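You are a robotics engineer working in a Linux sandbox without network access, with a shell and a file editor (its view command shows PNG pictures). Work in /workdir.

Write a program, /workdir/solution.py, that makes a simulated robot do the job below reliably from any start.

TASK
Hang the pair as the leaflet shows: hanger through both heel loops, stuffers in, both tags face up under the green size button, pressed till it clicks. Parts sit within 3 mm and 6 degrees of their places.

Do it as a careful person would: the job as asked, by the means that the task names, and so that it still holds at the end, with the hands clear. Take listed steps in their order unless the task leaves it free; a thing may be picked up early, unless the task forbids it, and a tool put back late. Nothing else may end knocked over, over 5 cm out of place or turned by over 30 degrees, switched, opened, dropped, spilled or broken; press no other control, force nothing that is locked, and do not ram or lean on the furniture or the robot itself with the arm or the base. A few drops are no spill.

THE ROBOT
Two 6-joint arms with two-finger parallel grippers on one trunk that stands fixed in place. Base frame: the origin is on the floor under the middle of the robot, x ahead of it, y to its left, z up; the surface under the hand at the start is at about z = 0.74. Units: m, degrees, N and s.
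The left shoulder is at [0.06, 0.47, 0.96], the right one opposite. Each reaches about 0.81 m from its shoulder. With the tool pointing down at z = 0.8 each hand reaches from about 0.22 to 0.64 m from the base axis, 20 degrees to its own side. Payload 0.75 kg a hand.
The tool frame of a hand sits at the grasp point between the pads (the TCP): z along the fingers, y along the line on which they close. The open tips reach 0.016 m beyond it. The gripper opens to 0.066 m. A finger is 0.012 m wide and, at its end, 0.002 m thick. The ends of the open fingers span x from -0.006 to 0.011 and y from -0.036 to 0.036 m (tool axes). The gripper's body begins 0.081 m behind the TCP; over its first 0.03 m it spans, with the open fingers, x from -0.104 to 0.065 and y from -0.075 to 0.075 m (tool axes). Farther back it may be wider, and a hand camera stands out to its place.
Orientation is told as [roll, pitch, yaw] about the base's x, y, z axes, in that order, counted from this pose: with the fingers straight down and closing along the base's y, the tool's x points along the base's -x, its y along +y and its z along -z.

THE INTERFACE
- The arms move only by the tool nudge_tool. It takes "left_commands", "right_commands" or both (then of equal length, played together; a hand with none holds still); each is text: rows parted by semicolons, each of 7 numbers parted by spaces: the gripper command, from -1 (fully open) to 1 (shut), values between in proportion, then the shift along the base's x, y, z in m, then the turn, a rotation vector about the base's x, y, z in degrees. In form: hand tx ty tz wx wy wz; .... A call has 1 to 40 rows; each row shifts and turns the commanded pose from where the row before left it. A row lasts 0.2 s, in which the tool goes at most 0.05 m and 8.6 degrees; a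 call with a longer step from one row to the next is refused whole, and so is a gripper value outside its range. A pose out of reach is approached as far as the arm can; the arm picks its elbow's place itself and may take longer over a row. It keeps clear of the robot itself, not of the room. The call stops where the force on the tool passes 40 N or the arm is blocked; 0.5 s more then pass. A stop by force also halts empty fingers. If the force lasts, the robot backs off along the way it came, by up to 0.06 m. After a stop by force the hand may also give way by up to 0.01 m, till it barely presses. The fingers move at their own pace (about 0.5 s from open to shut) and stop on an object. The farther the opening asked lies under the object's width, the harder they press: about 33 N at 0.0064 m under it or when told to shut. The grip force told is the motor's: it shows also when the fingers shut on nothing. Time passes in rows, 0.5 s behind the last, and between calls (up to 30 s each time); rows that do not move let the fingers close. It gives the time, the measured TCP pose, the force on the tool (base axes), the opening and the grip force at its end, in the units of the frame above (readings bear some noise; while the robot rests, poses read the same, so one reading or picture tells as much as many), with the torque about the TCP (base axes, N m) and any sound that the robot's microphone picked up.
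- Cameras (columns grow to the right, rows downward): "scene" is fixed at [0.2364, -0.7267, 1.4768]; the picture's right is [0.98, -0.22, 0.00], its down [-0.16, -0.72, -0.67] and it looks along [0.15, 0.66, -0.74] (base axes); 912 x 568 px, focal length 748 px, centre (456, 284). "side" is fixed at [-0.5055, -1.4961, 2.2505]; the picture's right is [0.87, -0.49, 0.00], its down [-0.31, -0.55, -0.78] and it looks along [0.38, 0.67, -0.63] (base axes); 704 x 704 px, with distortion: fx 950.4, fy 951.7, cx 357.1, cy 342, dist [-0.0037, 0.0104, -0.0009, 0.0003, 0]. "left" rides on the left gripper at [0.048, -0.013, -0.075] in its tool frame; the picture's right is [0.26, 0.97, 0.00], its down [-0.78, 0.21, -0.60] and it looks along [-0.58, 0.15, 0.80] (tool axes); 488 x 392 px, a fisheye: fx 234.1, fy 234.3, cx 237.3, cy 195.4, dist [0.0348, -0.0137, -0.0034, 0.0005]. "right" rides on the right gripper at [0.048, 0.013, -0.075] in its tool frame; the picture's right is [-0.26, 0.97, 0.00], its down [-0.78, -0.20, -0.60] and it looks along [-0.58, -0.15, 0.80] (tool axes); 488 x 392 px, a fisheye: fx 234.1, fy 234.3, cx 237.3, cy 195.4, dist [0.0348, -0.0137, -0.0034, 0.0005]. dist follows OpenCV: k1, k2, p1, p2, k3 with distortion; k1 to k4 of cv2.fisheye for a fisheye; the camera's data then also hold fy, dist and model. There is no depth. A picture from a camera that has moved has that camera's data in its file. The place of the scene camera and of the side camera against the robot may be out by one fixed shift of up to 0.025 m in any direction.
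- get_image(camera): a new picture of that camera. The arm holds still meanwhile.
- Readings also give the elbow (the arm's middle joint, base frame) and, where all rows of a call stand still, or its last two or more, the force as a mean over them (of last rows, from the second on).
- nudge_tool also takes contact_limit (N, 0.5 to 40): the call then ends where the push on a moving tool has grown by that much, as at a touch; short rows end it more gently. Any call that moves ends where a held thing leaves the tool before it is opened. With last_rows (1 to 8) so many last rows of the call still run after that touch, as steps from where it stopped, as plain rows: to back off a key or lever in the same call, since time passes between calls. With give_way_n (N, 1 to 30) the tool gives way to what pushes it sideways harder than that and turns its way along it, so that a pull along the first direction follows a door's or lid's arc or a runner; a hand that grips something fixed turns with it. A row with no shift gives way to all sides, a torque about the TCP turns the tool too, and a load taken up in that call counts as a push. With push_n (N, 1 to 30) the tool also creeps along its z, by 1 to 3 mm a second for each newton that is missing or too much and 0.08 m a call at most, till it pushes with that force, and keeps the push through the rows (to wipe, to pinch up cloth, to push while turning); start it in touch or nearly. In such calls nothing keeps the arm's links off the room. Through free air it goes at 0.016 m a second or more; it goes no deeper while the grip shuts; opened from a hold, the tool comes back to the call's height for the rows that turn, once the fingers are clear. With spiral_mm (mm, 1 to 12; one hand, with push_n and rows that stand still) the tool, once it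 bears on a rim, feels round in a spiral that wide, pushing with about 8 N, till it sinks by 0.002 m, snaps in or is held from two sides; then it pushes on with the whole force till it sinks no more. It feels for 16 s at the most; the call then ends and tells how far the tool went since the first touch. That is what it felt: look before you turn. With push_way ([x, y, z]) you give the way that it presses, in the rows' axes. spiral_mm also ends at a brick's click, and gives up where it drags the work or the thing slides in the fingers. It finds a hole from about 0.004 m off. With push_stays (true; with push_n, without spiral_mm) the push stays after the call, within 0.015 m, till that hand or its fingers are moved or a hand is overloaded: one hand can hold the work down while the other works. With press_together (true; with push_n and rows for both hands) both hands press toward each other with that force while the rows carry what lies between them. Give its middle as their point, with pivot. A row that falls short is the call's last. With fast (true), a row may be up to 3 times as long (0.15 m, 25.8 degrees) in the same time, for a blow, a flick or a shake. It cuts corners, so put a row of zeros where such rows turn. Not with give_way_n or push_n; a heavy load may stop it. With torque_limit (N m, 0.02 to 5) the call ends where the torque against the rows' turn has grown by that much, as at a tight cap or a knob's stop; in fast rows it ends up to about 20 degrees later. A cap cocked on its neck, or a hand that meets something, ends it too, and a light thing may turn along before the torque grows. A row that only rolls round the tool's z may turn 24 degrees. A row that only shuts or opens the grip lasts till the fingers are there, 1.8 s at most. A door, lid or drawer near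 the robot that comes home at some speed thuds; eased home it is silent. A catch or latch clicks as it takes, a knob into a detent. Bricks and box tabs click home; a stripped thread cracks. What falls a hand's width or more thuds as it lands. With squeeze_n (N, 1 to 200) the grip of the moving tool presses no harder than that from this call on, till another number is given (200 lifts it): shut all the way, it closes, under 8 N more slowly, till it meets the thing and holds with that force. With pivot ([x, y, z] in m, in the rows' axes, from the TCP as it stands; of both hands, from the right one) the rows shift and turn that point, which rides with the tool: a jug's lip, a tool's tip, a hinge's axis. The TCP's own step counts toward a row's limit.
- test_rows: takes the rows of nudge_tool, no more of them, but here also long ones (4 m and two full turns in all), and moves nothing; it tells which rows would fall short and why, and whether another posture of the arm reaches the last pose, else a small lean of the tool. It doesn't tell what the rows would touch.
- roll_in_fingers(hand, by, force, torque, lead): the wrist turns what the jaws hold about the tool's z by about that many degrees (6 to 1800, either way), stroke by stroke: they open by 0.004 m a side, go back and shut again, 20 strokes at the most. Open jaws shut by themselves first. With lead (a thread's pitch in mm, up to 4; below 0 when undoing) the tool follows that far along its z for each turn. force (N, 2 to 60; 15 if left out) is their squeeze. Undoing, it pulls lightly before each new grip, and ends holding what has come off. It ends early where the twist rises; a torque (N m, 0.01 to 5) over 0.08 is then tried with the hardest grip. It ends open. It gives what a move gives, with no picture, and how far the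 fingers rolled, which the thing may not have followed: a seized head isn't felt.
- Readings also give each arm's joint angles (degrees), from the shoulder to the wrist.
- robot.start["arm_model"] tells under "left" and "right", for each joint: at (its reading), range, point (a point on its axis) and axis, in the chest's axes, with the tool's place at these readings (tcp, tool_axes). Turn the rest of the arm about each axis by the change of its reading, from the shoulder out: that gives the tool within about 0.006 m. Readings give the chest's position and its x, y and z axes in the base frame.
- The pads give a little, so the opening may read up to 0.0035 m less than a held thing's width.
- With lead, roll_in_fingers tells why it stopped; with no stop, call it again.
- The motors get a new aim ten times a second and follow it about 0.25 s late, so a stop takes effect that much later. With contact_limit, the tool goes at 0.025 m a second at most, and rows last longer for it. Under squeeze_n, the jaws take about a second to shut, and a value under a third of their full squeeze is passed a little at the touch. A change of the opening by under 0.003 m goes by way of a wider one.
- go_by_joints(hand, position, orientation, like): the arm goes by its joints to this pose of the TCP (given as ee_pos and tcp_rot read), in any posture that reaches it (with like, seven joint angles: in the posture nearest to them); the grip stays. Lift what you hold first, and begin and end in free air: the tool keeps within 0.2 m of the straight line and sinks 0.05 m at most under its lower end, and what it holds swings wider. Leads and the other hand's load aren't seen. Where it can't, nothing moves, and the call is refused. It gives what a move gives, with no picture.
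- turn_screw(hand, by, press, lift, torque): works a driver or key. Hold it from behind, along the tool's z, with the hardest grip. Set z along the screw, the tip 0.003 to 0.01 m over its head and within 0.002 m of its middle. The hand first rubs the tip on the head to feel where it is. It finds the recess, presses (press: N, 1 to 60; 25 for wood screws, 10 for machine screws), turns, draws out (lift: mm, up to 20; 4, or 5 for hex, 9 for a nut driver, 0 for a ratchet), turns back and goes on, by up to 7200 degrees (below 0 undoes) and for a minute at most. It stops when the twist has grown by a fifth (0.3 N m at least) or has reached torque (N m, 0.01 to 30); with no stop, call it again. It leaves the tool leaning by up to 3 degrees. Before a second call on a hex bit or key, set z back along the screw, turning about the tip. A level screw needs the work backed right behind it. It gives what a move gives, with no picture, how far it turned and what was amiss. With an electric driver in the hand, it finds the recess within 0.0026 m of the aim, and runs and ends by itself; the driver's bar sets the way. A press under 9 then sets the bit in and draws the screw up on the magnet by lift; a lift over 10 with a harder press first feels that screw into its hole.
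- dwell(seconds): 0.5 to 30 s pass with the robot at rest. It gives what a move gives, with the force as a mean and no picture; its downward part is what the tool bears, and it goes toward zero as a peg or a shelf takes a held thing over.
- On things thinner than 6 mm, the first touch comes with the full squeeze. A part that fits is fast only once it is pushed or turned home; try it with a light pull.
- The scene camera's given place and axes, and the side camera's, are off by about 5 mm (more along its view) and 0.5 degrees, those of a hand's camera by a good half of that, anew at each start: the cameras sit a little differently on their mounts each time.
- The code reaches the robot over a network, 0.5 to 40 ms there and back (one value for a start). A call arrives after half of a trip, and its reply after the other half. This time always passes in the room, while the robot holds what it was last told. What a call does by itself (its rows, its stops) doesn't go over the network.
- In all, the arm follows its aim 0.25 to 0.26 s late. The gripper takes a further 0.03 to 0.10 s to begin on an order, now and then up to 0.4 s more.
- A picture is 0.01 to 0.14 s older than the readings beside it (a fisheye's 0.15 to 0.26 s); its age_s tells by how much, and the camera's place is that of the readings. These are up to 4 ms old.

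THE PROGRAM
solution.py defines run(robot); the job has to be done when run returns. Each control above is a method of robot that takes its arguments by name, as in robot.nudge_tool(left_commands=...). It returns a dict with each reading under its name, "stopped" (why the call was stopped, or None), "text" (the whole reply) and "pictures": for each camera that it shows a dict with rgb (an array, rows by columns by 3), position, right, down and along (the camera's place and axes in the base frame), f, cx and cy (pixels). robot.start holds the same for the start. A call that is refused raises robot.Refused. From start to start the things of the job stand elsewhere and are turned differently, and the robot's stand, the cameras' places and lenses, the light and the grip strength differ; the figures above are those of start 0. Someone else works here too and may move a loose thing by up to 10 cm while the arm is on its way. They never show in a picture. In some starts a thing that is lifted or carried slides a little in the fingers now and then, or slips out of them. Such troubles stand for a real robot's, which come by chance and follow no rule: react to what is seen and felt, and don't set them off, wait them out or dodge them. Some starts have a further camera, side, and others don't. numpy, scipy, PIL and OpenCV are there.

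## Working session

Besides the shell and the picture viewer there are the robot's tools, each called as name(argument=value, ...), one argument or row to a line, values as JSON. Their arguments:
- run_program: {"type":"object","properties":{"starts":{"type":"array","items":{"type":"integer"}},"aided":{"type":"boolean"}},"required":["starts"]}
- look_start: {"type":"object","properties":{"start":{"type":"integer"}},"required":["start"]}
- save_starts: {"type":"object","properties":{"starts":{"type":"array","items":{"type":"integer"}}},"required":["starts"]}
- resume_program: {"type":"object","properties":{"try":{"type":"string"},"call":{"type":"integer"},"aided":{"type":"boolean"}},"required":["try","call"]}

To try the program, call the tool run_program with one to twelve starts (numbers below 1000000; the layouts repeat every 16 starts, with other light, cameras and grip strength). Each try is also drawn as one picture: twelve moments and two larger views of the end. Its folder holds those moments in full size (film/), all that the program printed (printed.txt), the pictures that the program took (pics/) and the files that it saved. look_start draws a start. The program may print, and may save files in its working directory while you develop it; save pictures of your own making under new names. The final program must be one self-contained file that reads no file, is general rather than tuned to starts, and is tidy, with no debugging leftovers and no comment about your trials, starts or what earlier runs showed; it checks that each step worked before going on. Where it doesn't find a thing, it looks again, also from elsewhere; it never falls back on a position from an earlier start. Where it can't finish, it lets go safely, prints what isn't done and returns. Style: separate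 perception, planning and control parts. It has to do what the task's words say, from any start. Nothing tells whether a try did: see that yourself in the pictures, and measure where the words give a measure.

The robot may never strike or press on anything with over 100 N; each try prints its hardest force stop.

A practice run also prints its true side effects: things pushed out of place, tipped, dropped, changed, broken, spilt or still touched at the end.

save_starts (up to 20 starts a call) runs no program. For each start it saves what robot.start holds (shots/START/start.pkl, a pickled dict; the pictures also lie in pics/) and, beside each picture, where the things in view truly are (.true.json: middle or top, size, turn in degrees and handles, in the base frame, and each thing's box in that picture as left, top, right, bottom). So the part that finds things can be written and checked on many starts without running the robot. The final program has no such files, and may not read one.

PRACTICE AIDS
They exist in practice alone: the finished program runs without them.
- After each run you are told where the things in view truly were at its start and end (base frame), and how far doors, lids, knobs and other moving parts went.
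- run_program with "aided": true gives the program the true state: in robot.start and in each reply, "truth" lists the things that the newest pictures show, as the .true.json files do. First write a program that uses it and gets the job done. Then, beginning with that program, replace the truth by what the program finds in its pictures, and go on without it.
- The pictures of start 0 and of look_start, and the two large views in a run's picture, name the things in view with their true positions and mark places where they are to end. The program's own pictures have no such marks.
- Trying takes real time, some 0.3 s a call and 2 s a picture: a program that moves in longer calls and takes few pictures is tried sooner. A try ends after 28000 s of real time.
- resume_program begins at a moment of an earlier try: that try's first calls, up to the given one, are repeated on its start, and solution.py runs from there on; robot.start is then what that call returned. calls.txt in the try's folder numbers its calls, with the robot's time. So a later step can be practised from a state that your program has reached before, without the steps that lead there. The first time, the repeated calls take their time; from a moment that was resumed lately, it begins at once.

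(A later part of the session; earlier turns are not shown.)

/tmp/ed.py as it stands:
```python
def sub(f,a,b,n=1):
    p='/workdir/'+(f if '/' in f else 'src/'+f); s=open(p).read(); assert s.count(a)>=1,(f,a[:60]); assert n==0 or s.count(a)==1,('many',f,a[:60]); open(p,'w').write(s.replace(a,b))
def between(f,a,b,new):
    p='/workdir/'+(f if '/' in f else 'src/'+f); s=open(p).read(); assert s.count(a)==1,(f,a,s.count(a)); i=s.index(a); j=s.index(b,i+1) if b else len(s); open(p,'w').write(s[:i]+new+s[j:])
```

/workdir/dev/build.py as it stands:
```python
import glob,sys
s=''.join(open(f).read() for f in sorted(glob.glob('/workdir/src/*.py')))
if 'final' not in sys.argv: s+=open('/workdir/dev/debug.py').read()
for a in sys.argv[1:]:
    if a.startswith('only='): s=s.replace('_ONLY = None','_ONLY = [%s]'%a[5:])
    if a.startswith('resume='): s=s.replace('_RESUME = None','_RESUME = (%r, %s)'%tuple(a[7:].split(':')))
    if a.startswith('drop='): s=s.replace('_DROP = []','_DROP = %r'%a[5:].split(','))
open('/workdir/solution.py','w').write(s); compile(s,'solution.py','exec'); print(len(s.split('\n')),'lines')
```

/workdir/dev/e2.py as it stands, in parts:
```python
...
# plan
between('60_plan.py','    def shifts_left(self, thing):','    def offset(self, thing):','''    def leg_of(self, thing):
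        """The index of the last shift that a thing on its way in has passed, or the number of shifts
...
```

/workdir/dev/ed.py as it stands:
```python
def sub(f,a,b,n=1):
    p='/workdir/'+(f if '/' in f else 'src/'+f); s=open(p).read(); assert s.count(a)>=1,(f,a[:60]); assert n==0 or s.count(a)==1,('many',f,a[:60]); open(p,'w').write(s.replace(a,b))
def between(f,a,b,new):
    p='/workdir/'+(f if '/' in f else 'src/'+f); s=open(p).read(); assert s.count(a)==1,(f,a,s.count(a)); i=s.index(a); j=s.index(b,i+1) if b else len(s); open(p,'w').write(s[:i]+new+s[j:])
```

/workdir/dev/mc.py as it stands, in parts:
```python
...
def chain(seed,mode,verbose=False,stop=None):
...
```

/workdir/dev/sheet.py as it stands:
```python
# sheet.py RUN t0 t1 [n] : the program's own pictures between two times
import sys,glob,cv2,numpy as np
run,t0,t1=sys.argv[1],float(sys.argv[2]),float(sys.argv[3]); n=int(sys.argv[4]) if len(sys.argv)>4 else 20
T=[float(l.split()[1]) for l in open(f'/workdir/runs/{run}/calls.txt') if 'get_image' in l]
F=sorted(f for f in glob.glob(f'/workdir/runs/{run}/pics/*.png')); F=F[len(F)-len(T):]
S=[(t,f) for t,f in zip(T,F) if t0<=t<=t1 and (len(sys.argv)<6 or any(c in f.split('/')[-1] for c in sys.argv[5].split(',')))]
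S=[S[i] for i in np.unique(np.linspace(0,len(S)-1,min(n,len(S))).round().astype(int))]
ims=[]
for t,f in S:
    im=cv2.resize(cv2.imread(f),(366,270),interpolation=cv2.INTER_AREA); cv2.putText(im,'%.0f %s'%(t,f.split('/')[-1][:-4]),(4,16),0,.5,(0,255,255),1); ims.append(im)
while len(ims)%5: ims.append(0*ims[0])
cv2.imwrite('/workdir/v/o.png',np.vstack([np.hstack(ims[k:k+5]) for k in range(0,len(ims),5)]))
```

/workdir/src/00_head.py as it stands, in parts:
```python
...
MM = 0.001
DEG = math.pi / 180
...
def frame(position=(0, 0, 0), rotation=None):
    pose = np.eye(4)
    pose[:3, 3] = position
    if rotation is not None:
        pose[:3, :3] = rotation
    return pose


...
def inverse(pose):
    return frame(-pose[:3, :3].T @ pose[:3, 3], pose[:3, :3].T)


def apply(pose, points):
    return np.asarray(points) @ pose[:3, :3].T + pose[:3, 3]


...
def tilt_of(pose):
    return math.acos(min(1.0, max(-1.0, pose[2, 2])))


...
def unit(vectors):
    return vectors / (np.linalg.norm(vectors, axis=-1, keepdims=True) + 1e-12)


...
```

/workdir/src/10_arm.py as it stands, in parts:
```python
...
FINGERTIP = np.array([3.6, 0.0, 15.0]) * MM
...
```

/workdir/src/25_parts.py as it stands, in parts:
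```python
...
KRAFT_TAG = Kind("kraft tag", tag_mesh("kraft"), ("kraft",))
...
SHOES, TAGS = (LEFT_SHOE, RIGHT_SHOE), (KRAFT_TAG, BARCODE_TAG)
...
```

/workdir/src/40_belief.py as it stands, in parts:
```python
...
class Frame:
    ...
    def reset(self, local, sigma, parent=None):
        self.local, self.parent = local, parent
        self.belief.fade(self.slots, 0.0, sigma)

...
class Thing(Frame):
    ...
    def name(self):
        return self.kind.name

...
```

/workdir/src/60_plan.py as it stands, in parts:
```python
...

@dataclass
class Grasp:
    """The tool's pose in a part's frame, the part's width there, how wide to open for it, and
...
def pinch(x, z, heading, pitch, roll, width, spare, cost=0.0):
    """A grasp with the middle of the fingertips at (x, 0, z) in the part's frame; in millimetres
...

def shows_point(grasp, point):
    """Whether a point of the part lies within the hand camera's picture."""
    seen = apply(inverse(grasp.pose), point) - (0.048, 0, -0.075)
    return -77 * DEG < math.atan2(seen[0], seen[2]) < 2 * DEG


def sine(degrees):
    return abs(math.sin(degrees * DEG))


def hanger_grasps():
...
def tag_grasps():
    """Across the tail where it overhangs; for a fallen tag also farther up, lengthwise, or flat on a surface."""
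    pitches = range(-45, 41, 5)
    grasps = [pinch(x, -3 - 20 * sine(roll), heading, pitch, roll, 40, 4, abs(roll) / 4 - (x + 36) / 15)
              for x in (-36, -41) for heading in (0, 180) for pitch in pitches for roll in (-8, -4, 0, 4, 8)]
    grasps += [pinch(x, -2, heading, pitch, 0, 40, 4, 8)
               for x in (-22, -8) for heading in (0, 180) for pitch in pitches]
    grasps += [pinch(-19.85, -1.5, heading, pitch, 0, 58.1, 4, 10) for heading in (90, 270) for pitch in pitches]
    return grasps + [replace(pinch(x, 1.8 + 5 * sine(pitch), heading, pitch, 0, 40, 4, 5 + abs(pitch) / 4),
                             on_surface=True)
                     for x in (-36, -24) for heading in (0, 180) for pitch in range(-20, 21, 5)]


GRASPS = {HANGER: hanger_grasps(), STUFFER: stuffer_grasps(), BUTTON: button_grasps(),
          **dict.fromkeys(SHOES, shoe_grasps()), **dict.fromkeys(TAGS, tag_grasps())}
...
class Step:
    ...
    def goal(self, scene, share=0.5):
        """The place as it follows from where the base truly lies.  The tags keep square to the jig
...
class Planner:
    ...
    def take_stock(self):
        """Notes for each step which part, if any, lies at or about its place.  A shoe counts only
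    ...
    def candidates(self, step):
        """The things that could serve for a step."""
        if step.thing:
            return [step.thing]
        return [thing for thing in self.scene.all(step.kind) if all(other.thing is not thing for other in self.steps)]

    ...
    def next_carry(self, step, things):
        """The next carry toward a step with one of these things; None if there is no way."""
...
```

View /workdir/v/o.png

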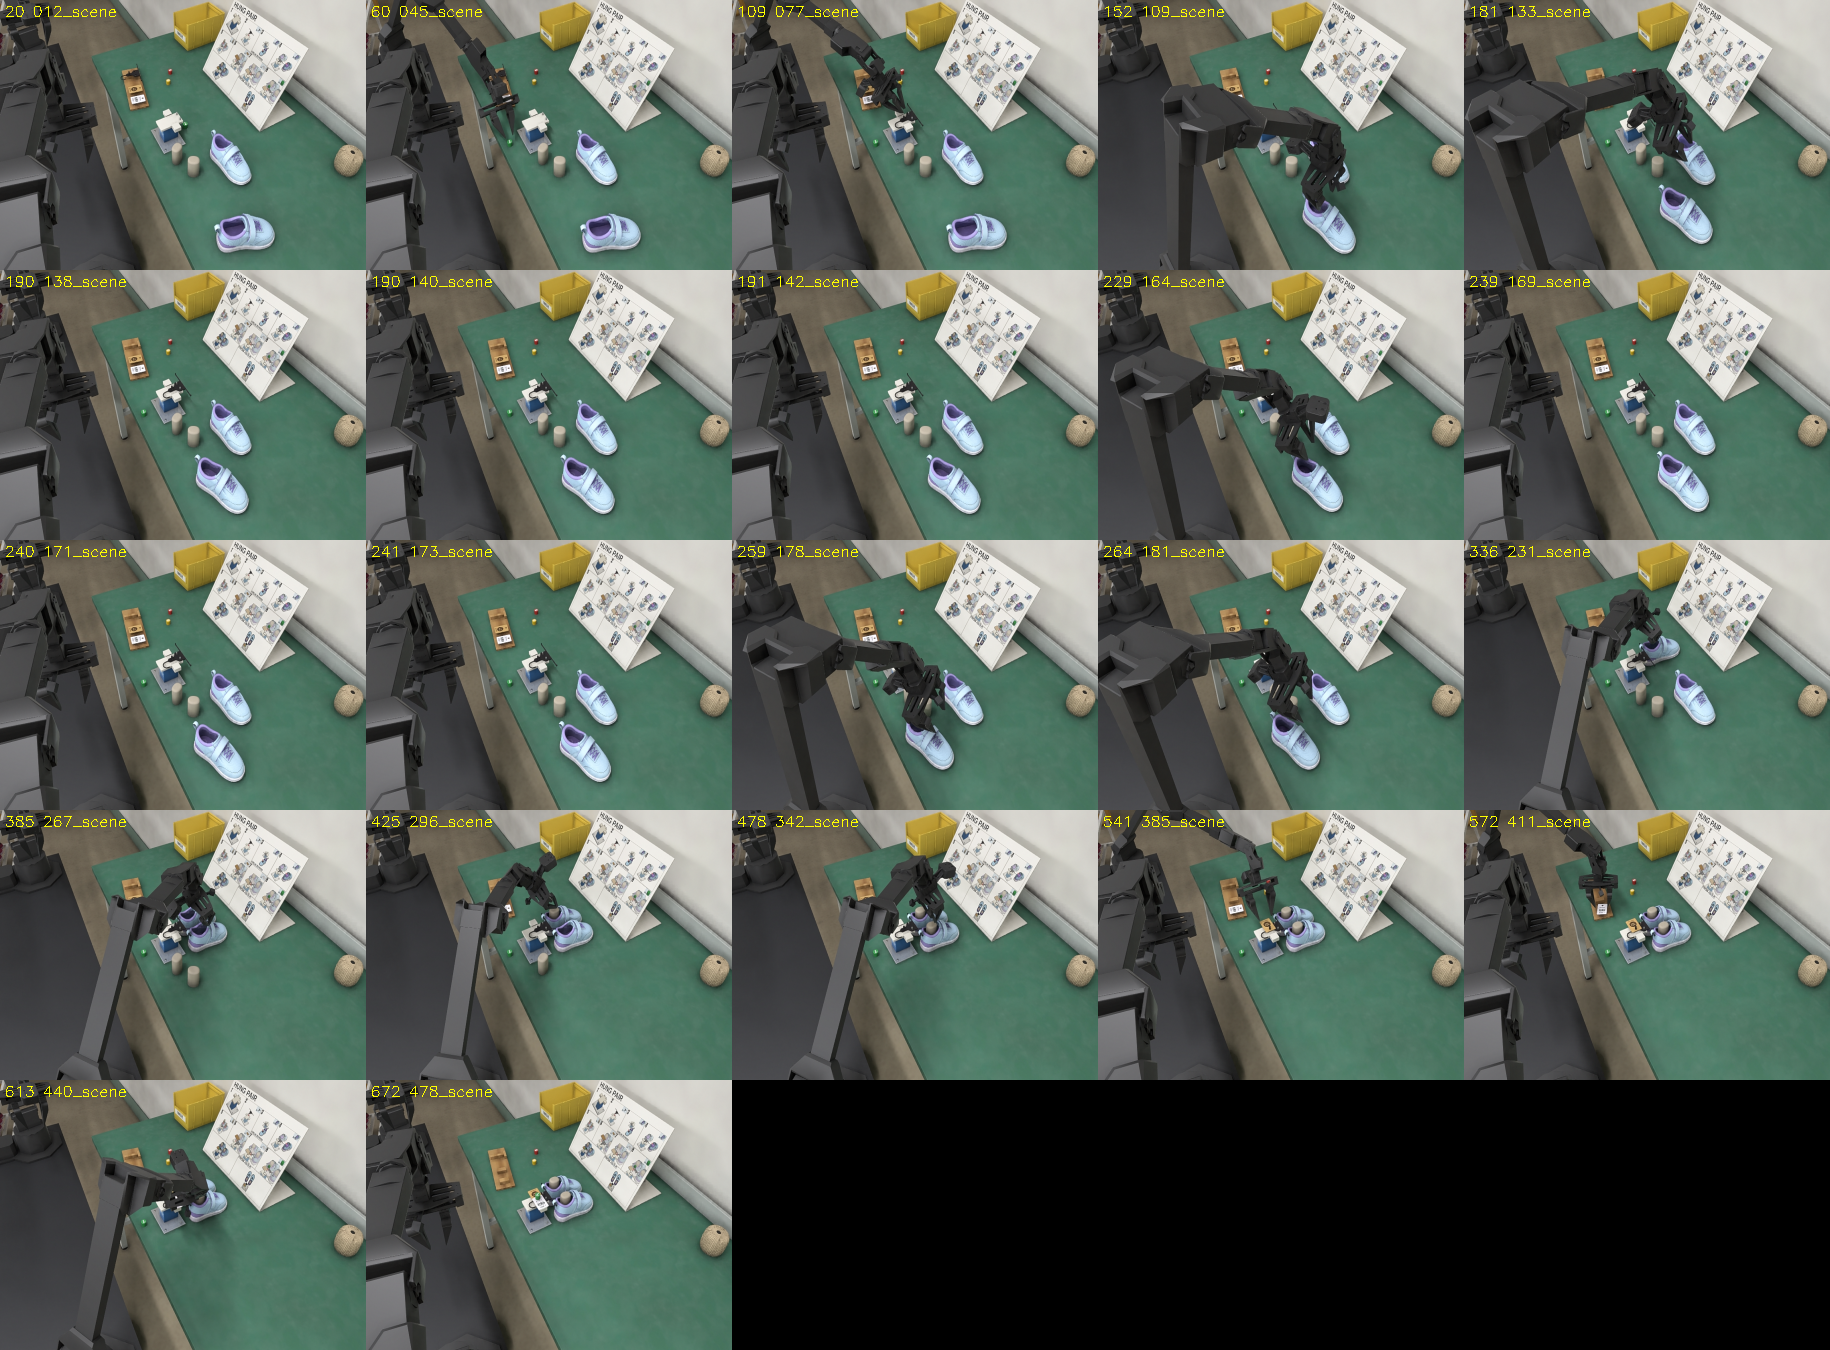

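```bash
cd /workdir && python dev/sheet.py 042_start1071 150 300 30 left,right; sed -n 108,135p runs/042_start1071/calls.txt | tr '\n' ';'; grep -h "CARRY left shoe" runs/0{34,35,36,37,40}_start10{07,23,39,55}/log.txt 2>/dev/null | cut -c1-170
```

```text
108 177.4 s nudge_tool;109 179.7 s nudge_tool;110 180.7 s nudge_tool;111 180.7 s get_image;112 180.8 s get_image;113 181.2 s get_image;114 184.3 s nudge_tool;115 188.9 s nudge_tool;116 189.6 s go_by_joints;117 189.7 s get_image;118 190.0 s get_image;119 190.2 s get_image;120 190.7 s get_image;121 191.1 s get_image;122 210.5 s nudge_tool;123 211.2 s go_by_joints;124 211.3 s get_image;125 213.9 s nudge_tool;126 214.0 s get_image;127 216.2 s nudge_tool;128 216.2 s get_image;129 217.7 s nudge_tool;130 217.7 s get_image;131 219.1 s nudge_tool;132 219.2 s get_image;133 221.9 s nudge_tool;134 222.6 s go_by_joints;135 223.6 s nudge_tool; 114.0 CARRY left shoe right aside tip [64.  0. 48.] lean 0b roll 0 cost 14.2 from [ 387. -447.  740.] -19 to [ 410. -355.  740.] -67 call 71
 151.2 CARRY left shoe right final tip [38.  0. 51.] lean 30b roll -5 cost 12.3 from [ 410. -355.  740.] -67 to [495. -12. 740.] -0 call 94
  97.4 CARRY left shoe right aside tip [64.  0. 48.] lean 5b roll 0 cost 14.1 from [ 385. -448.  740.] -19 to [ 410. -355.  740.] -90 call 56
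 139.2 CARRY left shoe right final tip [42.  0. 55.] lean 27b roll -10 cost 13.1 from [ 409. -355.  740.] -90 to [494. -13. 740.] -0 call 84
 109.2 CARRY left shoe right aside tip [64.  0. 48.] lean 0b roll 0 cost 14.1 from [ 385. -448.  740.] -20 to [ 410. -355.  740.] -90 call 67
 149.8 CARRY left shoe right final tip [38.  0. 51.] lean 30b roll -5 cost 12.7 from [ 410. -354.  740.] -90 to [494. -12. 740.] -0 call 93
```

View /workdir/v/o.png

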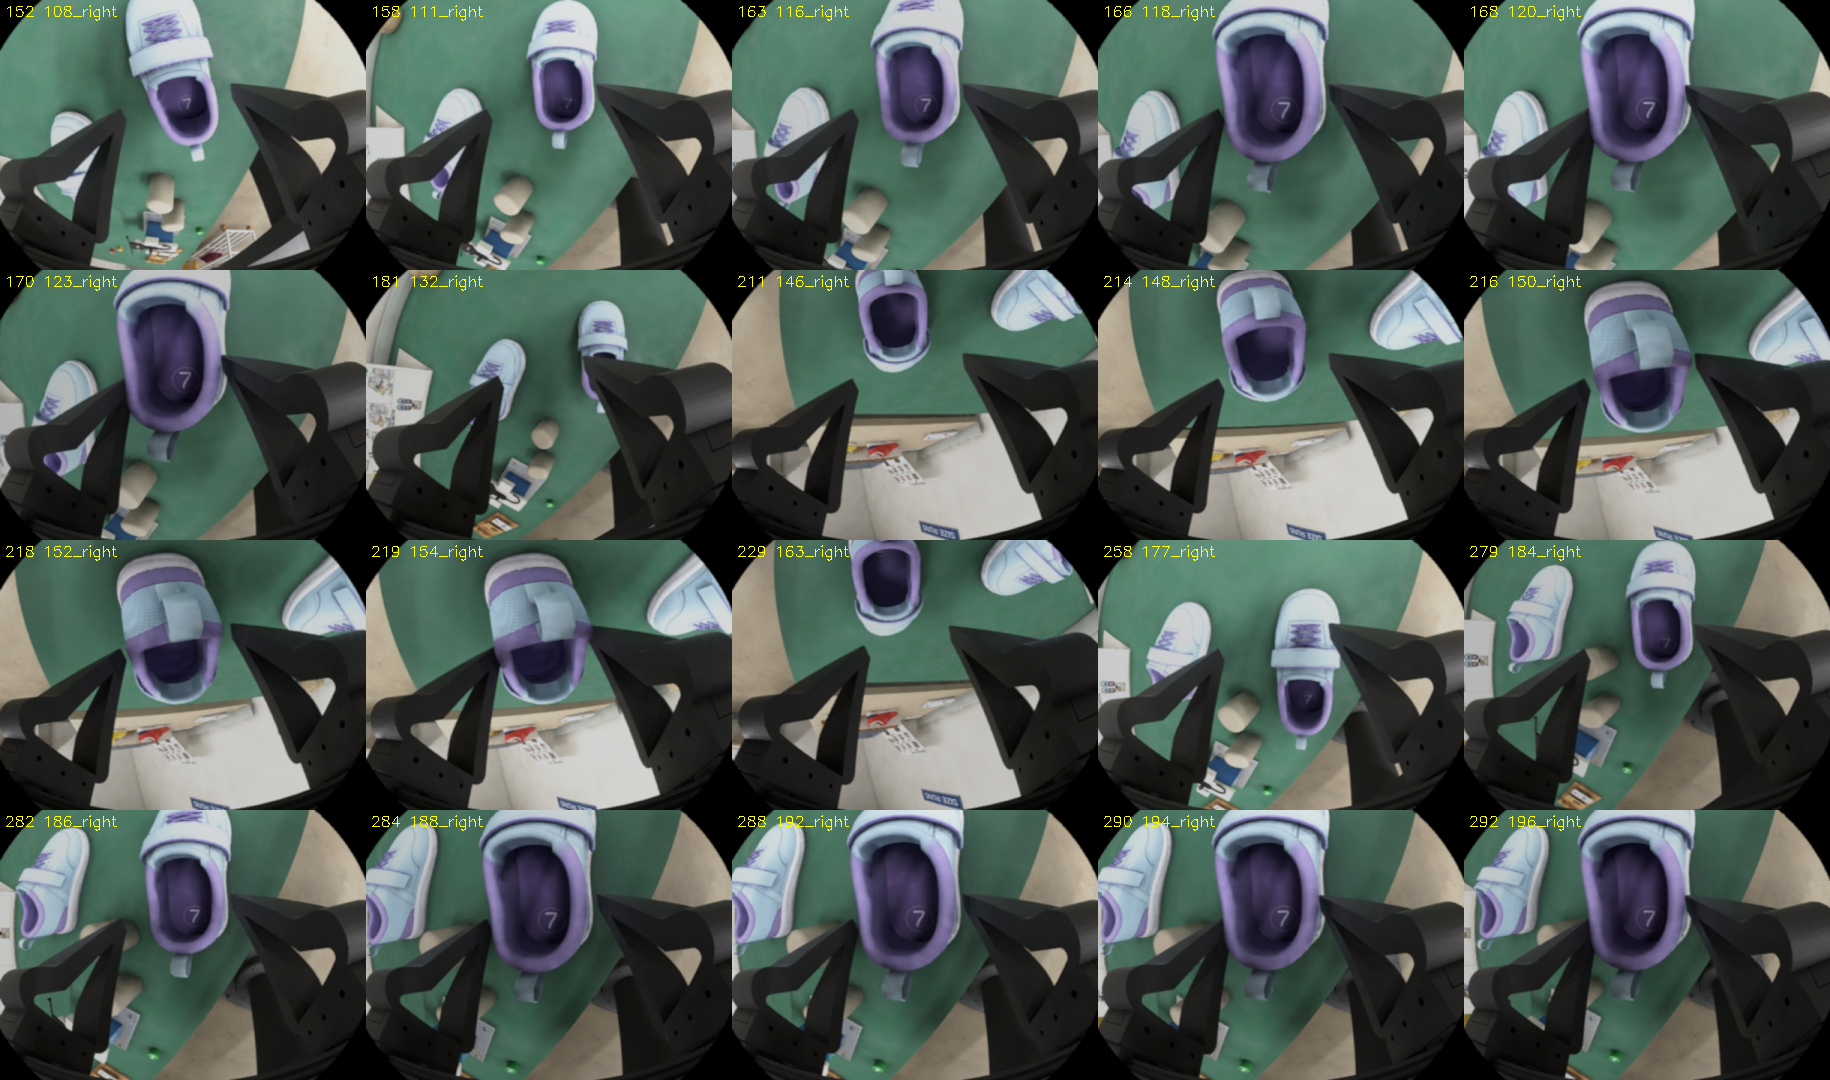

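```bash
cd /workdir/dev && cat > e17.py <<'E'
from ed import *
P='60_plan.py'
sub(P,'''def shows_point(grasp, point):
    """Whether a point of the part lies within the hand camera's picture."""
    seen = apply(inverse(grasp.pose), point) - (0.048, 0, -0.075)
    return -77 * DEG < math.atan2(seen[0], seen[2]) < 2 * DEG
''','''def shows_point(grasp, point):
    """Whether a point of the part lies within the hand camera's picture."""
    seen = apply(inverse(grasp.pose), point) - EYE
    return -77 * DEG < math.atan2(seen[0], seen[2]) < 2 * DEG


def grazing_cost(grasp):
    """What it costs that the hand's camera sees a flat part nearly edge-on."""
    return 0.6 * max(0, 20 - math.asin(unit(apply(grasp.pose, EYE))[2]) / DEG)
''')
sub(P,'''@dataclass
class Grasp:''','''# About where either hand's camera sits in the tool frame.
EYE = np.array([0.048, 0, -0.075])


@dataclass
class Grasp:''')
sub(P,'''    return grasps + [replace(pinch(x, 1.8 + 5 * sine(pitch), heading, pitch, 0, 40, 4, 5 + abs(pitch) / 4),
                             on_surface=True)
                     for x in (-36, -24) for heading in (0, 180) for pitch in range(-20, 21, 5)]
''','''    grasps += [replace(pinch(x, 1.8 + 5 * sine(pitch), heading, pitch, 0, 40, 4, 5 + abs(pitch) / 4), on_surface=True)
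               for x in (-36, -24) for heading in (0, 180) for pitch in range(-20, 21, 5)]
    return [replace(grasp, cost=grasp.cost + grazing_cost(grasp)) for grasp in grasps]
''')
E
python e17.py; awk 'length>120' ../src/*.py; python - <<'E'
from tl import *
for h in (0,180):
    print(h,[(p,round(grazing_cost(pinch(-36,-3,h,p,0,40,4)),1)) for p in (-45,-40,-35,-30,30,40)])
E
sed -n 1,60p mc.py; grep -n "TESTDROP" -B22 -A8 debug.py | sed -n 1,60p
```

```text
0 [(-45, 4.5), (-40, 2.2), (-35, 0.0), (-30, 0.0), (30, 0.0), (40, 0.0)]
180 [(-45, 0.0), (-40, 0.0), (-35, 0.0), (-30, 0.0), (30, 0.0), (40, 0.0)]
# mc.py MODE SEED0 N : planner chains under a random push or drop (MODE none|push|drop)
from cmp import *
import re
BASE={}
for d in sorted(glob.glob('/workdir/runs/03[1-9]_*')):
    L=open(d+'/log.txt').read() if os.path.exists(d+'/log.txt') else ''
    if 'CARRY' in L:
        p=re.findall(r'pic (\d+)',L[:L.index('CARRY')]); n=int(d.split('start')[1]); BASE.setdefault(n%16,[]).append((os.path.basename(d),int(p[-1])))
def free(pl,t,pose):
    pts=apply(pose,t.kind.hull)
    return pl.obstacles([t]).room(raised(pose,MM*.5),t.kind.hull)[0]>=2*MM and pl.scene.table.support()[SEARCH_GRID.index(pts)].all() and pts[:,0].min()>0.19
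def chain(seed,mode,verbose=False,stop=None):
    rng=np.random.default_rng(seed); lay=seed%16; run,i=BASE[lay][rng.integers(len(BASE[lay]))]
    sc=restore(run,i)[0]; steps=leaflet_steps(); pl=Planner(sc,steps)
    when=rng.choice([0,1,1,1,2,2,2,3,3,4,5,6,7,8,9]); log=[]; n=0; worst=0; event=''
    for k in range(30):
        pl.take_stock(); step=next((s for s in steps if s.thing is None),None)
        if step is None: return 'ok',n,worst,event,log
        if stop==k: return sc,pl,step
        c=pl.next_carry(step,pl.candidates(step))
        if c is None: return 'DEAD %s k=%d'%(step.kind.name,k),n,worst,event,log
        t=c.thing
        line='%s %s %s %.1f %s %.0f -> %s %.0f'%(t.name,c.tool.hand[0],'final' if c.goal.base else 'aside',c.cost,np.round(t.pose[:2,3]/MM),yaw_of(t.pose)/DEG,np.round(c.goal.pose[:2,3]/MM),yaw_of(c.goal.pose)/DEG)
        if k>=when and not event and mode!='none' and t.kind not in TAGS and (mode=='drop' or t.kind is not HANGER):
            for _ in range(200):
                if mode=='push': a=rng.uniform(0,7); new=shifted(t.pose,rng.uniform(.05,.1)*np.array([np.cos(a),np.sin(a),0]))
                else:
                    s=rng.uniform(); mid=(1-s)*t.middle+s*apply(c.goal.pose,t.kind.mesh.centre)+rng.normal(0,.03,3)
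                    new=flat(*mid[:2],TABLE_Z,yaw_of(t.pose)+s*wrap(yaw_of(c.goal.pose)-yaw_of(t.pose))+rng.normal(0,.3))@flat(*-t.kind.mesh.centre[:2])
                if free(pl,t,new):
                    t.reset(new,np.zeros(6)); event='%s %s k=%d to %s %.0f'%(mode,t.name,k,np.round(new[:2,3]/MM),yaw_of(new)/DEG); break
            if event: log.append('  * '+event); continue
        log.append('  '+line); n+=1; worst=max(worst,c.cost)
        t.reset(c.goal.local,np.zeros(6),c.goal.base)
    return 'LOOP',n,worst,event,log
if __name__=='__main__':
    mode=sys.argv[1]; seeds=range(int(sys.argv[2]),int(sys.argv[2])+int(sys.argv[3])) if sys.argv[2].isdigit() else map(int,sys.argv[2].split(',')[1:])
    for seed in seeds:
        t0=time.process_time(); r=chain(seed,mode)
        print(mode,seed,'L%d'%(seed%16),r[0],'n',r[1],'worst %.0f'%r[2],r[3],'%.0fs'%(time.process_time()-t0),flush=True)
        if r[0]!='ok' or os.environ.get('V'): print('\n'.join(r[4][:14]),flush=True)
1-
2-
3-# ---------------- development hooks (not part of the final file) ----------------
4-import pickle as _pk, time as _tm, traceback as _tb, sys as _sys
5-np.set_printoptions(suppress=True, linewidth=200, precision=2)
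6-_ONLY = None
7-_DROP = []
8-_RESUME = None
9-_RNG = np.random.default_rng(int(re.findall(r"\d+", os.getcwd() + "0")[-1]))
10-_LOG = open('log.txt', 'w') if __name__ != 'sol' else None
11-_ST = {'clock': 0.0, 'pic': 0, 'call': 0, 'truth': None}
12-_KINDS = {k.name: k for k in [v for v in list(globals().values()) if isinstance(v, Kind)] + OTHER_BUTTONS}
13-def _log(*a):
14-    print('%6.1f' % _ST['clock'], *a, file=_LOG, flush=True)
15-class _Proxy:
16-    def __init__(s, r): s.r = r; s.start = r.start; s.Refused = r.Refused
17-    def nudge_tool(s, **k):
18-        drop = _ST.pop('drop', None)
19-        if drop:
20-            key = drop + '_commands'; rows = k[key].split('; '); n = _RNG.integers(2, max(3, len(rows) - 4)); g = max(-1, 1 - 2 * (_ST['last'][drop + '_finger_gap'] + 0.008) / FULL_GAP)
21-            k[key] = '; '.join(rows[:n] + ['%.3f ' % g + r.split(' ', 1)[1] for r in rows[n:n + 3]])
22:            rep = dict(s.r.nudge_tool(**k)); rep['stopped'] = 'TESTDROP row %d of %d at %s' % (n, len(rows), rep[drop + '_ee_pos'])
23-        else: rep = s.r.nudge_tool(**k)
24-        _ST['x'] = 0; _ST['clock'] = rep['clock']; _ST['call'] += 1; _ST['last'] = rep
25-        extra = [l[:160] for l in rep['text'].split('\n') if l and not l.startswith(('left', 'right', 'clock', 'chest', 'taken', 'stops so far', 'stopped in'))]
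26-        if extra or rep['stopped']: _log('   TEXT', rep['stopped'], extra)
27-        return rep
28-    def go_by_joints(s, **k):
29-        _ST['call'] += 1
30-        try: rep = s.r.go_by_joints(**k)
```

```bash
cd /workdir/dev && (V=1 timeout 560 python mc.py none 0 16 > /tmp/a.txt 2>&1 & timeout 560 python mc.py push 300 16 > /tmp/b.txt 2>&1; wait); grep "^none\|tag" /tmp/a.txt | awk '/^none/{printf "\n%s %s n%s w%s:",$3,$4,$6,$8; next}{printf " %s %s %s;",$1,$4,$5}'; echo; cut -c1-100 /tmp/b.txt
```

```text
L0 ok n10 w6: kraft final 3.0; barcode final 4.8;
L1 ok n8 w6: kraft final 3.1; barcode final 5.8;
L2 ok n11 w18: kraft final 12.4; barcode aside 7.6; barcode final 6.4;
L3 ok n10 w5: kraft final 3.1; barcode final 2.5;
L4 ok n10 w9: kraft final 8.8; barcode final 4.3;
L5 ok n11 w23: kraft final 3.9; barcode final 7.1;
L6 ok n8 w6: kraft final 5.1; barcode final 6.3;
L7 ok n9 w9: kraft final 2.4; barcode final 3.7;
L8 ok n9 w5: kraft final 2.8; barcode final 4.5;
L9 ok n10 w10: kraft final 3.5; barcode final 8.3;
L10 ok n8 w8: kraft final 3.9; barcode final 7.5;
L11 ok n11 w9: kraft final 3.9; barcode final 9.1;
L12 ok n11 w7: kraft aside 6.8; kraft final 6.5; barcode final 4.7;
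L13 ok n10 w8: kraft final 5.6; barcode aside 5.0; barcode final 3.9;
L14 ok n10 w5: kraft final 4.5; barcode final 2.6;
L15 ok n10 w16: kraft final 5.4; barcode final 11.5;
push 300 L12 ok n 11 worst 7 push stuffer k=5 to [298. -70.] 11 12s
push 301 L13 ok n 10 worst 9 push right shoe k=2 to [ 321. -235.] -2 10s
push 302 L14 ok n 10 worst 5 push stuffer k=6 to [ 433. -347.] 158 12s
push 303 L15 ok n 9 worst 17 push left shoe k=2 to [ 354. -360.] -19 15s
push 304 L0 ok n 10 worst 6 push stuffer k=3 to [ 424. -176.] 17 19s
push 305 L1 ok n 8 worst 6 push green button k=7 to [273. 197.] -0 6s
push 306 L2 ok n 11 worst 17 push left shoe k=1 to [ 714. -364.] -167 18s
push 307 L3 ok n 10 worst 5 push stuffer k=4 to [ 260. -325.] 106 14s
push 308 L4 ok n 10 worst 9 push stuffer k=5 to [ 348. -351.] 18 17s
push 309 L5 ok n 11 worst 13 push right shoe k=1 to [564. -59.] 29 20s
push 310 L6 ok n 8 worst 6 push stuffer k=3 to [389.  43.] 14 6s
push 311 L7 ok n 9 worst 9 push left shoe k=1 to [ 442. -261.] -8 17s
push 312 L8 ok n 9 worst 4 push right shoe k=3 to [ 209. -171.] -60 10s
push 313 L9 ok n 10 worst 10 push stuffer k=4 to [ 462. -486.] 61 14s
push 314 L10 ok n 8 worst 8  8s
push 315 L11 ok n 11 worst 8 push stuffer k=6 to [ 476. -292.] 158 10s
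```

```bash
cd /workdir/dev && cat > t4.py <<'E'
from mc import *
new=GRASPS[KRAFT_TAG]; old=[replace(g,cost=g.cost-grazing_cost(g)) for g in new]
for seed in (2,15,12,13,4,18,31):
    r=chain(seed,'none'); k=next(i for i,l in enumerate(r[4]) if 'tag' in l)
    for lab,G in (('old',old),('new',new)):
        sc,pl,step=chain(seed,'none',stop=k)
        for t in TAGS: GRASPS[t]=G
        for f in (own_cost,):
            if hasattr(f,'cache_clear'): f.cache_clear()
        out=[]
        for _ in range(5):
            pl.take_stock(); step=next(s for s in pl.steps if s.thing is None)
            if step.kind not in TAGS: break
            c=pl.next_carry(step,pl.candidates(step)); e=math.asin(unit(apply(c.grasp.pose,EYE))[2])/DEG
            out.append('%s %s %s %.1f lean %.0f elev %.0f x %.0f'%(c.thing.name[:5],c.tool.hand[0],'F' if c.goal.base else 'a',c.cost,180-tilt_of(c.grasp.pose)/DEG,e,apply(c.grasp.pose,FINGERTIP)[0]/MM)); c.thing.reset(c.goal.local,np.zeros(6),c.goal.base)
        print(seed%16,lab,' | '.join(out),flush=True)
E
timeout 570 python t4.py
```

```text
2 old kraft l F 12.4 lean 40 elev 55 x -41 | barco l a 7.6 lean 0 elev 47 x -36 | barco r F 6.4 lean 40 elev 56 x -41
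2 new kraft l F 12.4 lean 40 elev 55 x -41 | barco l a 7.6 lean 0 elev 47 x -36 | barco r F 6.4 lean 40 elev 56 x -41
15 old kraft l F 5.4 lean 16 elev 77 x -41 | barco l F 11.5 lean 30 elev 70 x -41
15 new kraft l F 5.4 lean 16 elev 77 x -41 | barco l F 11.5 lean 30 elev 70 x -41
12 old kraft l a 6.8 lean 0 elev 47 x -36 | kraft r F 6.5 lean 25 elev 28 x -36 | barco r F 4.7 lean 25 elev 27 x -41
12 new kraft l a 6.8 lean 0 elev 47 x -36 | kraft r F 6.5 lean 25 elev 28 x -36 | barco r F 4.7 lean 25 elev 27 x -41
13 old kraft l F 5.3 lean 35 elev 19 x -41 | barco l a 5.0 lean 0 elev 47 x -36 | barco r F 3.9 lean 25 elev 27 x -41
13 new kraft l F 5.6 lean 35 elev 20 x -36 | barco l a 5.0 lean 0 elev 47 x -36 | barco r F 3.9 lean 25 elev 27 x -41
4 old kraft l F 8.8 lean 20 elev 30 x -41 | barco r F 4.3 lean 20 elev 30 x -41
4 new kraft l F 8.8 lean 20 elev 30 x -41 | barco r F 4.3 lean 20 elev 30 x -41
2 old kraft l F 12.4 lean 40 elev 55 x -41 | barco l a 7.6 lean 0 elev 47 x -36 | barco r F 6.4 lean 40 elev 56 x -41
2 new kraft l F 12.4 lean 40 elev 55 x -41 | barco l a 7.6 lean 0 elev 47 x -36 | barco r F 6.4 lean 40 elev 56 x -41
15 old kraft l F 5.8 lean 16 elev 77 x -41 | barco l F 11.0 lean 35 elev 44 x -41
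15 new kraft l F 5.8 lean 16 elev 77 x -41 | barco l F 11.0 lean 35 elev 44 x -41
```

```bash
cd /workdir && python dev/build.py drop=hanger,stuffer,tag,button,shoe
```

```text
3077 lines
```

run_program(
  starts=[2003,2009,2002,2008,2010,2013],
)

```text
start 2003: the program ran to its end; ended at 927 s after 635 calls; force stops 0; side effects: none; picture: runs/043_start2003/film.png
truly, at the start (base frame, m): studded hanger middle [0.274, 0.126, 0.771], turned -76.0 degrees; kraft tag middle [0.307, 0.031, 0.763], turned -76.0 degrees; barcode tag middle [0.323, -0.032, 0.763], turned -76.0 degrees; light blue trainer middle [0.317, -0.45, 0.782], turned 141.0 degrees; pulp stuffer middle [0.258, -0.247, 0.772], turned -166.0 degrees; light blue trainer middle [0.444, -0.236, 0.782], turned -170.0 degrees; pulp stuffer middle [0.627, -0.23, 0.772], turned -171.0 degrees; green size button middle [0.513, 0.097, 0.748], turned -137.0 degrees; tag rest middle [0.299, 0.065, 0.751], turned -76.0 degrees; shoe strap middle [0.311, -0.457, 0.802], turned to -0.0 degrees (shut 0.0, open 110.0); shoe strap middle [0.446, -0.245, 0.802], turned to -0.0 degrees (shut 0.0, open 110.0); yellow size button middle [0.47, 0.12, 0.748], turned -90.0 degrees; red size button middle [0.51, 0.18, 0.748], turned -90.0 degrees
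truly, at the end (base frame, m): studded hanger middle [0.356, -0.149, 0.819], turned -91.0 degrees; kraft tag middle [0.354, -0.129, 0.815], turned -177.0 degrees; barcode tag middle [0.354, -0.182, 0.816], turned 179.0 degrees; light blue trainer middle [0.481, -0.107, 0.782], turned -90.0 degrees; pulp stuffer middle [0.447, -0.106, 0.795], turned 89.0 degrees; light blue trainer middle [0.482, -0.194, 0.782], turned -90.0 degrees; pulp stuffer middle [0.447, -0.192, 0.795], turned -89.0 degrees; green size button middle [0.354, -0.149, 0.825], turned 168.0 degrees; tag rest middle [0.299, 0.065, 0.751], turned -76.0 degrees
truly, parts that move: shoe strap turns from 0 (shut) to 110 (open) degrees: -0 at the start, -0 to -0 on the way, -0 at the end; shoe strap turns from 0 (shut) to 110 (open) degrees: -0 at the start, -0 to -0 on the way, -0 at the end; shoe strap turns from 0 (shut) to 110 (open) degrees: -0 at the start, -0 to -0 on the way, -0 at the end; shoe strap turns from 0 (shut) to 110 (open) degrees: -0 at the start, -0 to -0 on the way, -0 at the end; shoe strap turns from 0 (shut) to 110 (open) degrees: -0 at the start, -0 to -0 on the way, -0 at the end; shoe strap turns from 0 (shut) to 110 (open) degrees: -0 at the start, -0 to -0 on the way, -0 at the end; shoe strap turns from 0 (shut) to 110 (open) degrees: -0 at the start, -0 to -0 on the way, -0 at the end; shoe strap turns from 0 (shut) to 110 (open) degrees: -0 at the start, -0 to -0 on the way, -0 at the end
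The pair is hung.

start 2009: the program ran to its end; ended at 736 s after 493 calls; force stops 0; side effects: none; picture: runs/043_start2009/film.png
truly, at the start (base frame, m): studded hanger middle [0.375, 0.263, 0.771], turned -92.0 degrees; kraft tag middle [0.38, 0.163, 0.763], turned -92.0 degrees; barcode tag middle [0.378, 0.098, 0.763], turned -92.0 degrees; light blue trainer middle [0.609, -0.344, 0.782], turned -124.0 degrees; pulp stuffer middle [0.394, 0.027, 0.772], turned -70.0 degrees; light blue trainer middle [0.529, -0.091, 0.782], turned -14.0 degrees; pulp stuffer middle [0.549, -0.48, 0.772], turned -27.0 degrees; green size button middle [0.422, -0.159, 0.748], turned -59.0 degrees; tag rest middle [0.382, 0.198, 0.751], turned -92.0 degrees; yellow size button middle [0.52, 0.22, 0.748], turned -90.0 degrees; red size button middle [0.56, 0.28, 0.748], turned -90.0 degrees; shoe strap middle [0.532, -0.082, 0.802], turned to -0.0 degrees (shut 0.0, open 110.0)
truly, at the end (base frame, m): studded hanger middle [0.406, -0.049, 0.819], turned -90.0 degrees; kraft tag middle [0.403, -0.03, 0.815], turned 179.0 degrees; barcode tag middle [0.404, -0.07, 0.816], turned 0.0 degrees; light blue trainer middle [0.531, -0.006, 0.782], turned -89.0 degrees; pulp stuffer middle [0.497, -0.095, 0.795], turned -90.0 degrees; light blue trainer middle [0.533, -0.094, 0.782], turned -90.0 degrees; pulp stuffer middle [0.498, -0.005, 0.795], turned -91.0 degrees; green size button middle [0.404, -0.049, 0.825], turned -56.0 degrees; tag rest middle [0.384, 0.196, 0.751], turned -92.0 degrees
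truly, parts that move: shoe strap turns from 0 (shut) to 110 (open) degrees: -0 at the start, -0 to -0 on the way, -0 at the end; shoe strap turns from 0 (shut) to 110 (open) degrees: -0 at the start, -0 to -0 on the way, -0 at the end; shoe strap turns from 0 (shut) to 110 (open) degrees: -0 at the start, -0 to -0 on the way, -0 at the end; shoe strap turns from 0 (shut) to 110 (open) degrees: -0 at the start, -0 to -0 on the way, -0 at the end; shoe strap turns from 0 (shut) to 110 (open) degrees: -0 at the start, -0 to -0 on the way, -0 at the end; shoe strap turns from 0 (shut) to 110 (open) degrees: -0 at the start, -0 to -0 on the way, -0 at the end; shoe strap turns from 0 (shut) to 110 (open) degrees: -0 at the start, -0 to -0 on the way, -0 at the end; shoe strap turns from 0 (shut) to 110 (open) degrees: -0 at the start, -0 to -0 on the way, -0 at the end
The pair is hung.

start 2002: the program ran to its end; ended at 640 s after 434 calls; force stops 0; side effects: none; picture: runs/043_start2002/film.png
truly, at the start (base frame, m): studded hanger middle [0.434, 0.305, 0.771], turned -97.0 degrees; kraft tag middle [0.43, 0.204, 0.763], turned -97.0 degrees; barcode tag middle [0.422, 0.14, 0.763], turned -97.0 degrees; light blue trainer middle [0.657, -0.428, 0.782], turned 103.0 degrees; pulp stuffer middle [0.429, 0.046, 0.772], turned 36.0 degrees; light blue trainer middle [0.566, -0.257, 0.782], turned -44.0 degrees; pulp stuffer middle [0.424, -0.307, 0.772], turned 38.0 degrees; green size button middle [0.499, 0.032, 0.748], turned 81.0 degrees; tag rest middle [0.435, 0.239, 0.751], turned -97.0 degrees; yellow size button middle [0.62, 0.17, 0.748], turned -90.0 degrees; shoe strap middle [0.573, -0.25, 0.802], turned to -0.0 degrees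 (shut 0.0, open 110.0); red size button middle [0.66, 0.23, 0.748], turned -90.0 degrees
truly, at the end (base frame, m): studded hanger middle [0.506, -0.099, 0.819], turned -90.0 degrees; kraft tag middle [0.506, -0.08, 0.815], turned 179.0 degrees; barcode tag middle [0.504, -0.119, 0.816], turned -1.0 degrees; light blue trainer middle [0.631, -0.057, 0.782], turned -90.0 degrees; pulp stuffer middle [0.598, -0.142, 0.795], turned -89.0 degrees; light blue trainer middle [0.633, -0.143, 0.782], turned -90.0 degrees; pulp stuffer middle [0.598, -0.056, 0.795], turned 90.0 degrees; green size button middle [0.504, -0.099, 0.825], turned 73.0 degrees; tag rest middle [0.435, 0.239, 0.751], turned -97.0 degrees
truly, parts that move: shoe strap turns from 0 (shut) to 110 (open) degrees: -0 at the start, -0 to -0 on the way, -0 at the end; shoe strap turns from 0 (shut) to 110 (open) degrees: -0 at the start, -0 to -0 on the way, -0 at the end; shoe strap turns from 0 (shut) to 110 (open) degrees: -0 at the start, -0 to -0 on the way, -0 at the end; shoe strap turns from 0 (shut) to 110 (open) degrees: -0 at the start, -0 to -0 on the way, -0 at the end; shoe strap turns from 0 (shut) to 110 (open) degrees: -0 at the start, -0 to -0 on the way, -0 at the end; shoe strap turns from 0 (shut) to 110 (open) degrees: -0 at the start, -0 to -0 on the way, -0 at the end; shoe strap turns from 0 (shut) to 110 (open) degrees: -0 at the start, -0 to -0 on the way, -0 at the end; shoe strap turns from 0 (shut) to 110 (open) degrees: -0 at the start, -0 to -0 on the way, -0 at the end
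The pair is hung.

start 2008: the program ran to its end; ended at 708 s after 476 calls; force stops 0; side effects: none; picture: runs/043_start2008/film.png
truly, at the start (base frame, m): studded hanger middle [0.33, 0.369, 0.771], turned -88.0 degrees; kraft tag middle [0.342, 0.27, 0.763], turned -88.0 degrees; barcode tag middle [0.344, 0.205, 0.763], turned -88.0 degrees; light blue trainer middle [0.527, -0.42, 0.782], turned -2.0 degrees; pulp stuffer middle [0.44, -0.185, 0.772], turned -142.0 degrees; light blue trainer middle [0.267, -0.192, 0.782], turned -150.0 degrees; pulp stuffer middle [0.447, -0.394, 0.772], turned 60.0 degrees; green size button middle [0.306, 0.126, 0.748], turned -69.0 degrees; shoe strap middle [0.272, -0.2, 0.802], turned to -0.0 degrees (shut 0.0, open 110.0); yellow size button middle [0.42, 0.22, 0.748], turned -90.0 degrees; tag rest middle [0.341, 0.305, 0.751], turned -88.0 degrees; red size button middle [0.46, 0.28, 0.748], turned -90.0 degrees; shoe strap middle [0.527, -0.411, 0.802], turned to -0.0 degrees (shut 0.0, open 110.0); leaflet middle [0.7, -0.083, 0.873], turned -97.0 degrees
truly, at the end (base frame, m): studded hanger middle [0.306, -0.052, 0.819], turned -88.0 degrees; kraft tag middle [0.304, -0.032, 0.815], turned -180.0 degrees; barcode tag middle [0.303, -0.071, 0.816], turned -1.0 degrees; light blue trainer middle [0.431, -0.005, 0.782], turned -90.0 degrees; pulp stuffer middle [0.398, -0.005, 0.795], turned -89.0 degrees; light blue trainer middle [0.431, -0.092, 0.782], turned -89.0 degrees; pulp stuffer middle [0.396, -0.094, 0.795], turned 89.0 degrees; green size button middle [0.304, -0.052, 0.825], turned -88.0 degrees; tag rest middle [0.341, 0.305, 0.751], turned -88.0 degrees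; yellow size button middle [0.42, 0.22, 0.748], turned -90.0 degrees; shoe strap middle [0.44, -0.093, 0.802], turned to -0.0 degrees (shut 0.0, open 110.0)
truly, parts that move: shoe strap turns from 0 (shut) to 110 (open) degrees: -0 at the start, -0 to -0 on the way, -0 at the end; shoe strap turns from 0 (shut) to 110 (open) degrees: -0 at the start, -0 to -0 on the way, -0 at the end; shoe strap turns from 0 (shut) to 110 (open) degrees: -0 at the start, -0 to -0 on the way, -0 at the end; shoe strap turns from 0 (shut) to 110 (open) degrees: -0 at the start, -0 to -0 on the way, -0 at the end; shoe strap turns from 0 (shut) to 110 (open) degrees: -0 at the start, -0 to -0 on the way, -0 at the end; shoe strap turns from 0 (shut) to 110 (open) degrees: -0 at the start, -0 to -0 on the way, -0 at the end; shoe strap turns from 0 (shut) to 110 (open) degrees: -0 at the start, -0 to -0 on the way, -0 at the end; shoe strap turns from 0 (shut) to 110 (open) degrees: -0 at the start, -0 to -0 on the way, -0 at the end
The pair is hung.

start 2010: the program ran to its end; ended at 702 s after 460 calls; force stops 0; side effects: none; picture: runs/043_start2010/film.png
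truly, at the start (base frame, m): studded hanger middle [0.352, 0.333, 0.771], turned -86.0 degrees; kraft tag middle [0.369, 0.234, 0.763], turned -86.0 degrees; barcode tag middle [0.374, 0.169, 0.763], turned -86.0 degrees; light blue trainer middle [0.52, -0.419, 0.782], turned -41.0 degrees; pulp stuffer middle [0.341, -0.311, 0.772], turned -10.0 degrees; light blue trainer middle [0.521, -0.207, 0.782], turned -157.0 degrees; pulp stuffer middle [0.31, -0.196, 0.772], turned -107.0 degrees; green size button middle [0.395, 0.076, 0.748], turned 32.0 degrees; tag rest middle [0.366, 0.269, 0.751], turned -86.0 degrees; yellow size button middle [0.52, 0.22, 0.748], turned -90.0 degrees; shoe strap middle [0.524, -0.216, 0.802], turned to -0.0 degrees (shut 0.0, open 110.0); red size button middle [0.56, 0.28, 0.748], turned -90.0 degrees; shoe strap middle [0.526, -0.412, 0.802], turned to -0.0 degrees (shut 0.0, open 110.0); leaflet middle [0.747, -0.045, 0.873], turned -99.0 degrees
truly, at the end (base frame, m): studded hanger middle [0.406, -0.05, 0.819], turned -89.0 degrees; kraft tag middle [0.405, -0.03, 0.815], turned 177.0 degrees; barcode tag middle [0.404, -0.071, 0.816], turned 0.0 degrees; light blue trainer middle [0.532, -0.007, 0.782], turned -90.0 degrees; pulp stuffer middle [0.497, -0.005, 0.795], turned 89.0 degrees; light blue trainer middle [0.532, -0.093, 0.782], turned -89.0 degrees; pulp stuffer middle [0.496, -0.094, 0.795], turned -89.0 degrees; green size button middle [0.404, -0.051, 0.825], turned -2.0 degrees; tag rest middle [0.366, 0.269, 0.751], turned -86.0 degrees
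truly, parts that move: shoe strap turns from 0 (shut) to 110 (open) degrees: -0 at the start, -0 to -0 on the way, -0 at the end; shoe strap turns from 0 (shut) to 110 (open) degrees: -0 at the start, -0 to -0 on the way, -0 at the end; shoe strap turns from 0 (shut) to 110 (open) degrees: -0 at the start, -0 to -0 on the way, -0 at the end; shoe strap turns from 0 (shut) to 110 (open) degrees: -0 at the start, -0 to -0 on the way, -0 at the end; shoe strap turns from 0 (shut) to 110 (open) degrees: -0 at the start, -0 to -0 on the way, -0 at the end; shoe strap turns from 0 (shut) to 110 (open) degrees: -0 at the start, -0 to -0 on the way, -0 at the end; shoe strap turns from 0 (shut) to 110 (open) degrees: -0 at the start, -0 to -0 on the way, -0 at the end; shoe strap turns from 0 (shut) to 110 (open) degrees: -0 at the start, -0 to -0 on the way, -0 at the end
The pair is hung.

start 2013: the program ran to its end; ended at 890 s after 549 calls; force stops 0; side effects: none; picture: runs/043_start2013/film.png
truly, at the start (base frame, m): studded hanger middle [0.4, 0.249, 0.771], turned -109.0 degrees; kraft tag middle [0.376, 0.152, 0.763], turned -109.0 degrees; barcode tag middle [0.354, 0.09, 0.763], turned -109.0 degrees; light blue trainer middle [0.543, -0.084, 0.782], turned 20.0 degrees; pulp stuffer middle [0.594, -0.326, 0.772], turned 7.0 degrees; light blue trainer middle [0.397, -0.308, 0.782], turned -93.0 degrees; pulp stuffer middle [0.386, -0.472, 0.772], turned -180.0 degrees; green size button middle [0.601, 0.278, 0.748], turned 95.0 degrees; shoe strap middle [0.406, -0.309, 0.802], turned to -0.0 degrees (shut 0.0, open 110.0); tag rest middle [0.387, 0.185, 0.751], turned -109.0 degrees; shoe strap middle [0.539, -0.075, 0.802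], turned to -0.0 degrees (shut 0.0, open 110.0); yellow size button middle [0.52, 0.17, 0.748], turned -90.0 degrees; red size button middle [0.56, 0.23, 0.748], turned -90.0 degrees; leaflet middle [0.755, -0.135, 0.873], turned -95.0 degrees
truly, at the end (base frame, m): studded hanger middle [0.406, -0.101, 0.819], turned -90.0 degrees; kraft tag middle [0.404, -0.08, 0.815], turned 179.0 degrees; barcode tag middle [0.403, -0.121, 0.816], turned 0.0 degrees; light blue trainer middle [0.532, -0.056, 0.782], turned -90.0 degrees; pulp stuffer middle [0.497, -0.055, 0.795], turned -91.0 degrees; light blue trainer middle [0.532, -0.143, 0.782], turned -89.0 degrees; pulp stuffer middle [0.496, -0.142, 0.795], turned 89.0 degrees; green size button middle [0.404, -0.101, 0.825], turned 99.0 degrees; tag rest middle [0.387, 0.185, 0.751], turned -109.0 degrees
truly, parts that move: shoe strap turns from 0 (shut) to 110 (open) degrees: -0 at the start, -0 to -0 on the way, -0 at the end; shoe strap turns from 0 (shut) to 110 (open) degrees: -0 at the start, -0 to -0 on the way, -0 at the end; shoe strap turns from 0 (shut) to 110 (open) degrees: -0 at the start, -0 to -0 on the way, -0 at the end; shoe strap turns from 0 (shut) to 110 (open) degrees: -0 at the start, -0 to -0 on the way, -0 at the end; shoe strap turns from 0 (shut) to 110 (open) degrees: -0 at the start, -0 to -0 on the way, -0 at the end; shoe strap turns from 0 (shut) to 110 (open) degrees: -0 at the start, -0 to -0 on the way, -0 at the end; shoe strap turns from 0 (shut) to 110 (open) degrees: -0 at the start, -0 to -0 on the way, -0 at the end; shoe strap turns from 0 (shut) to 110 (open) degrees: -0 at the start, -0 to -0 on the way, -0 at the end
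The pair is hung.
```

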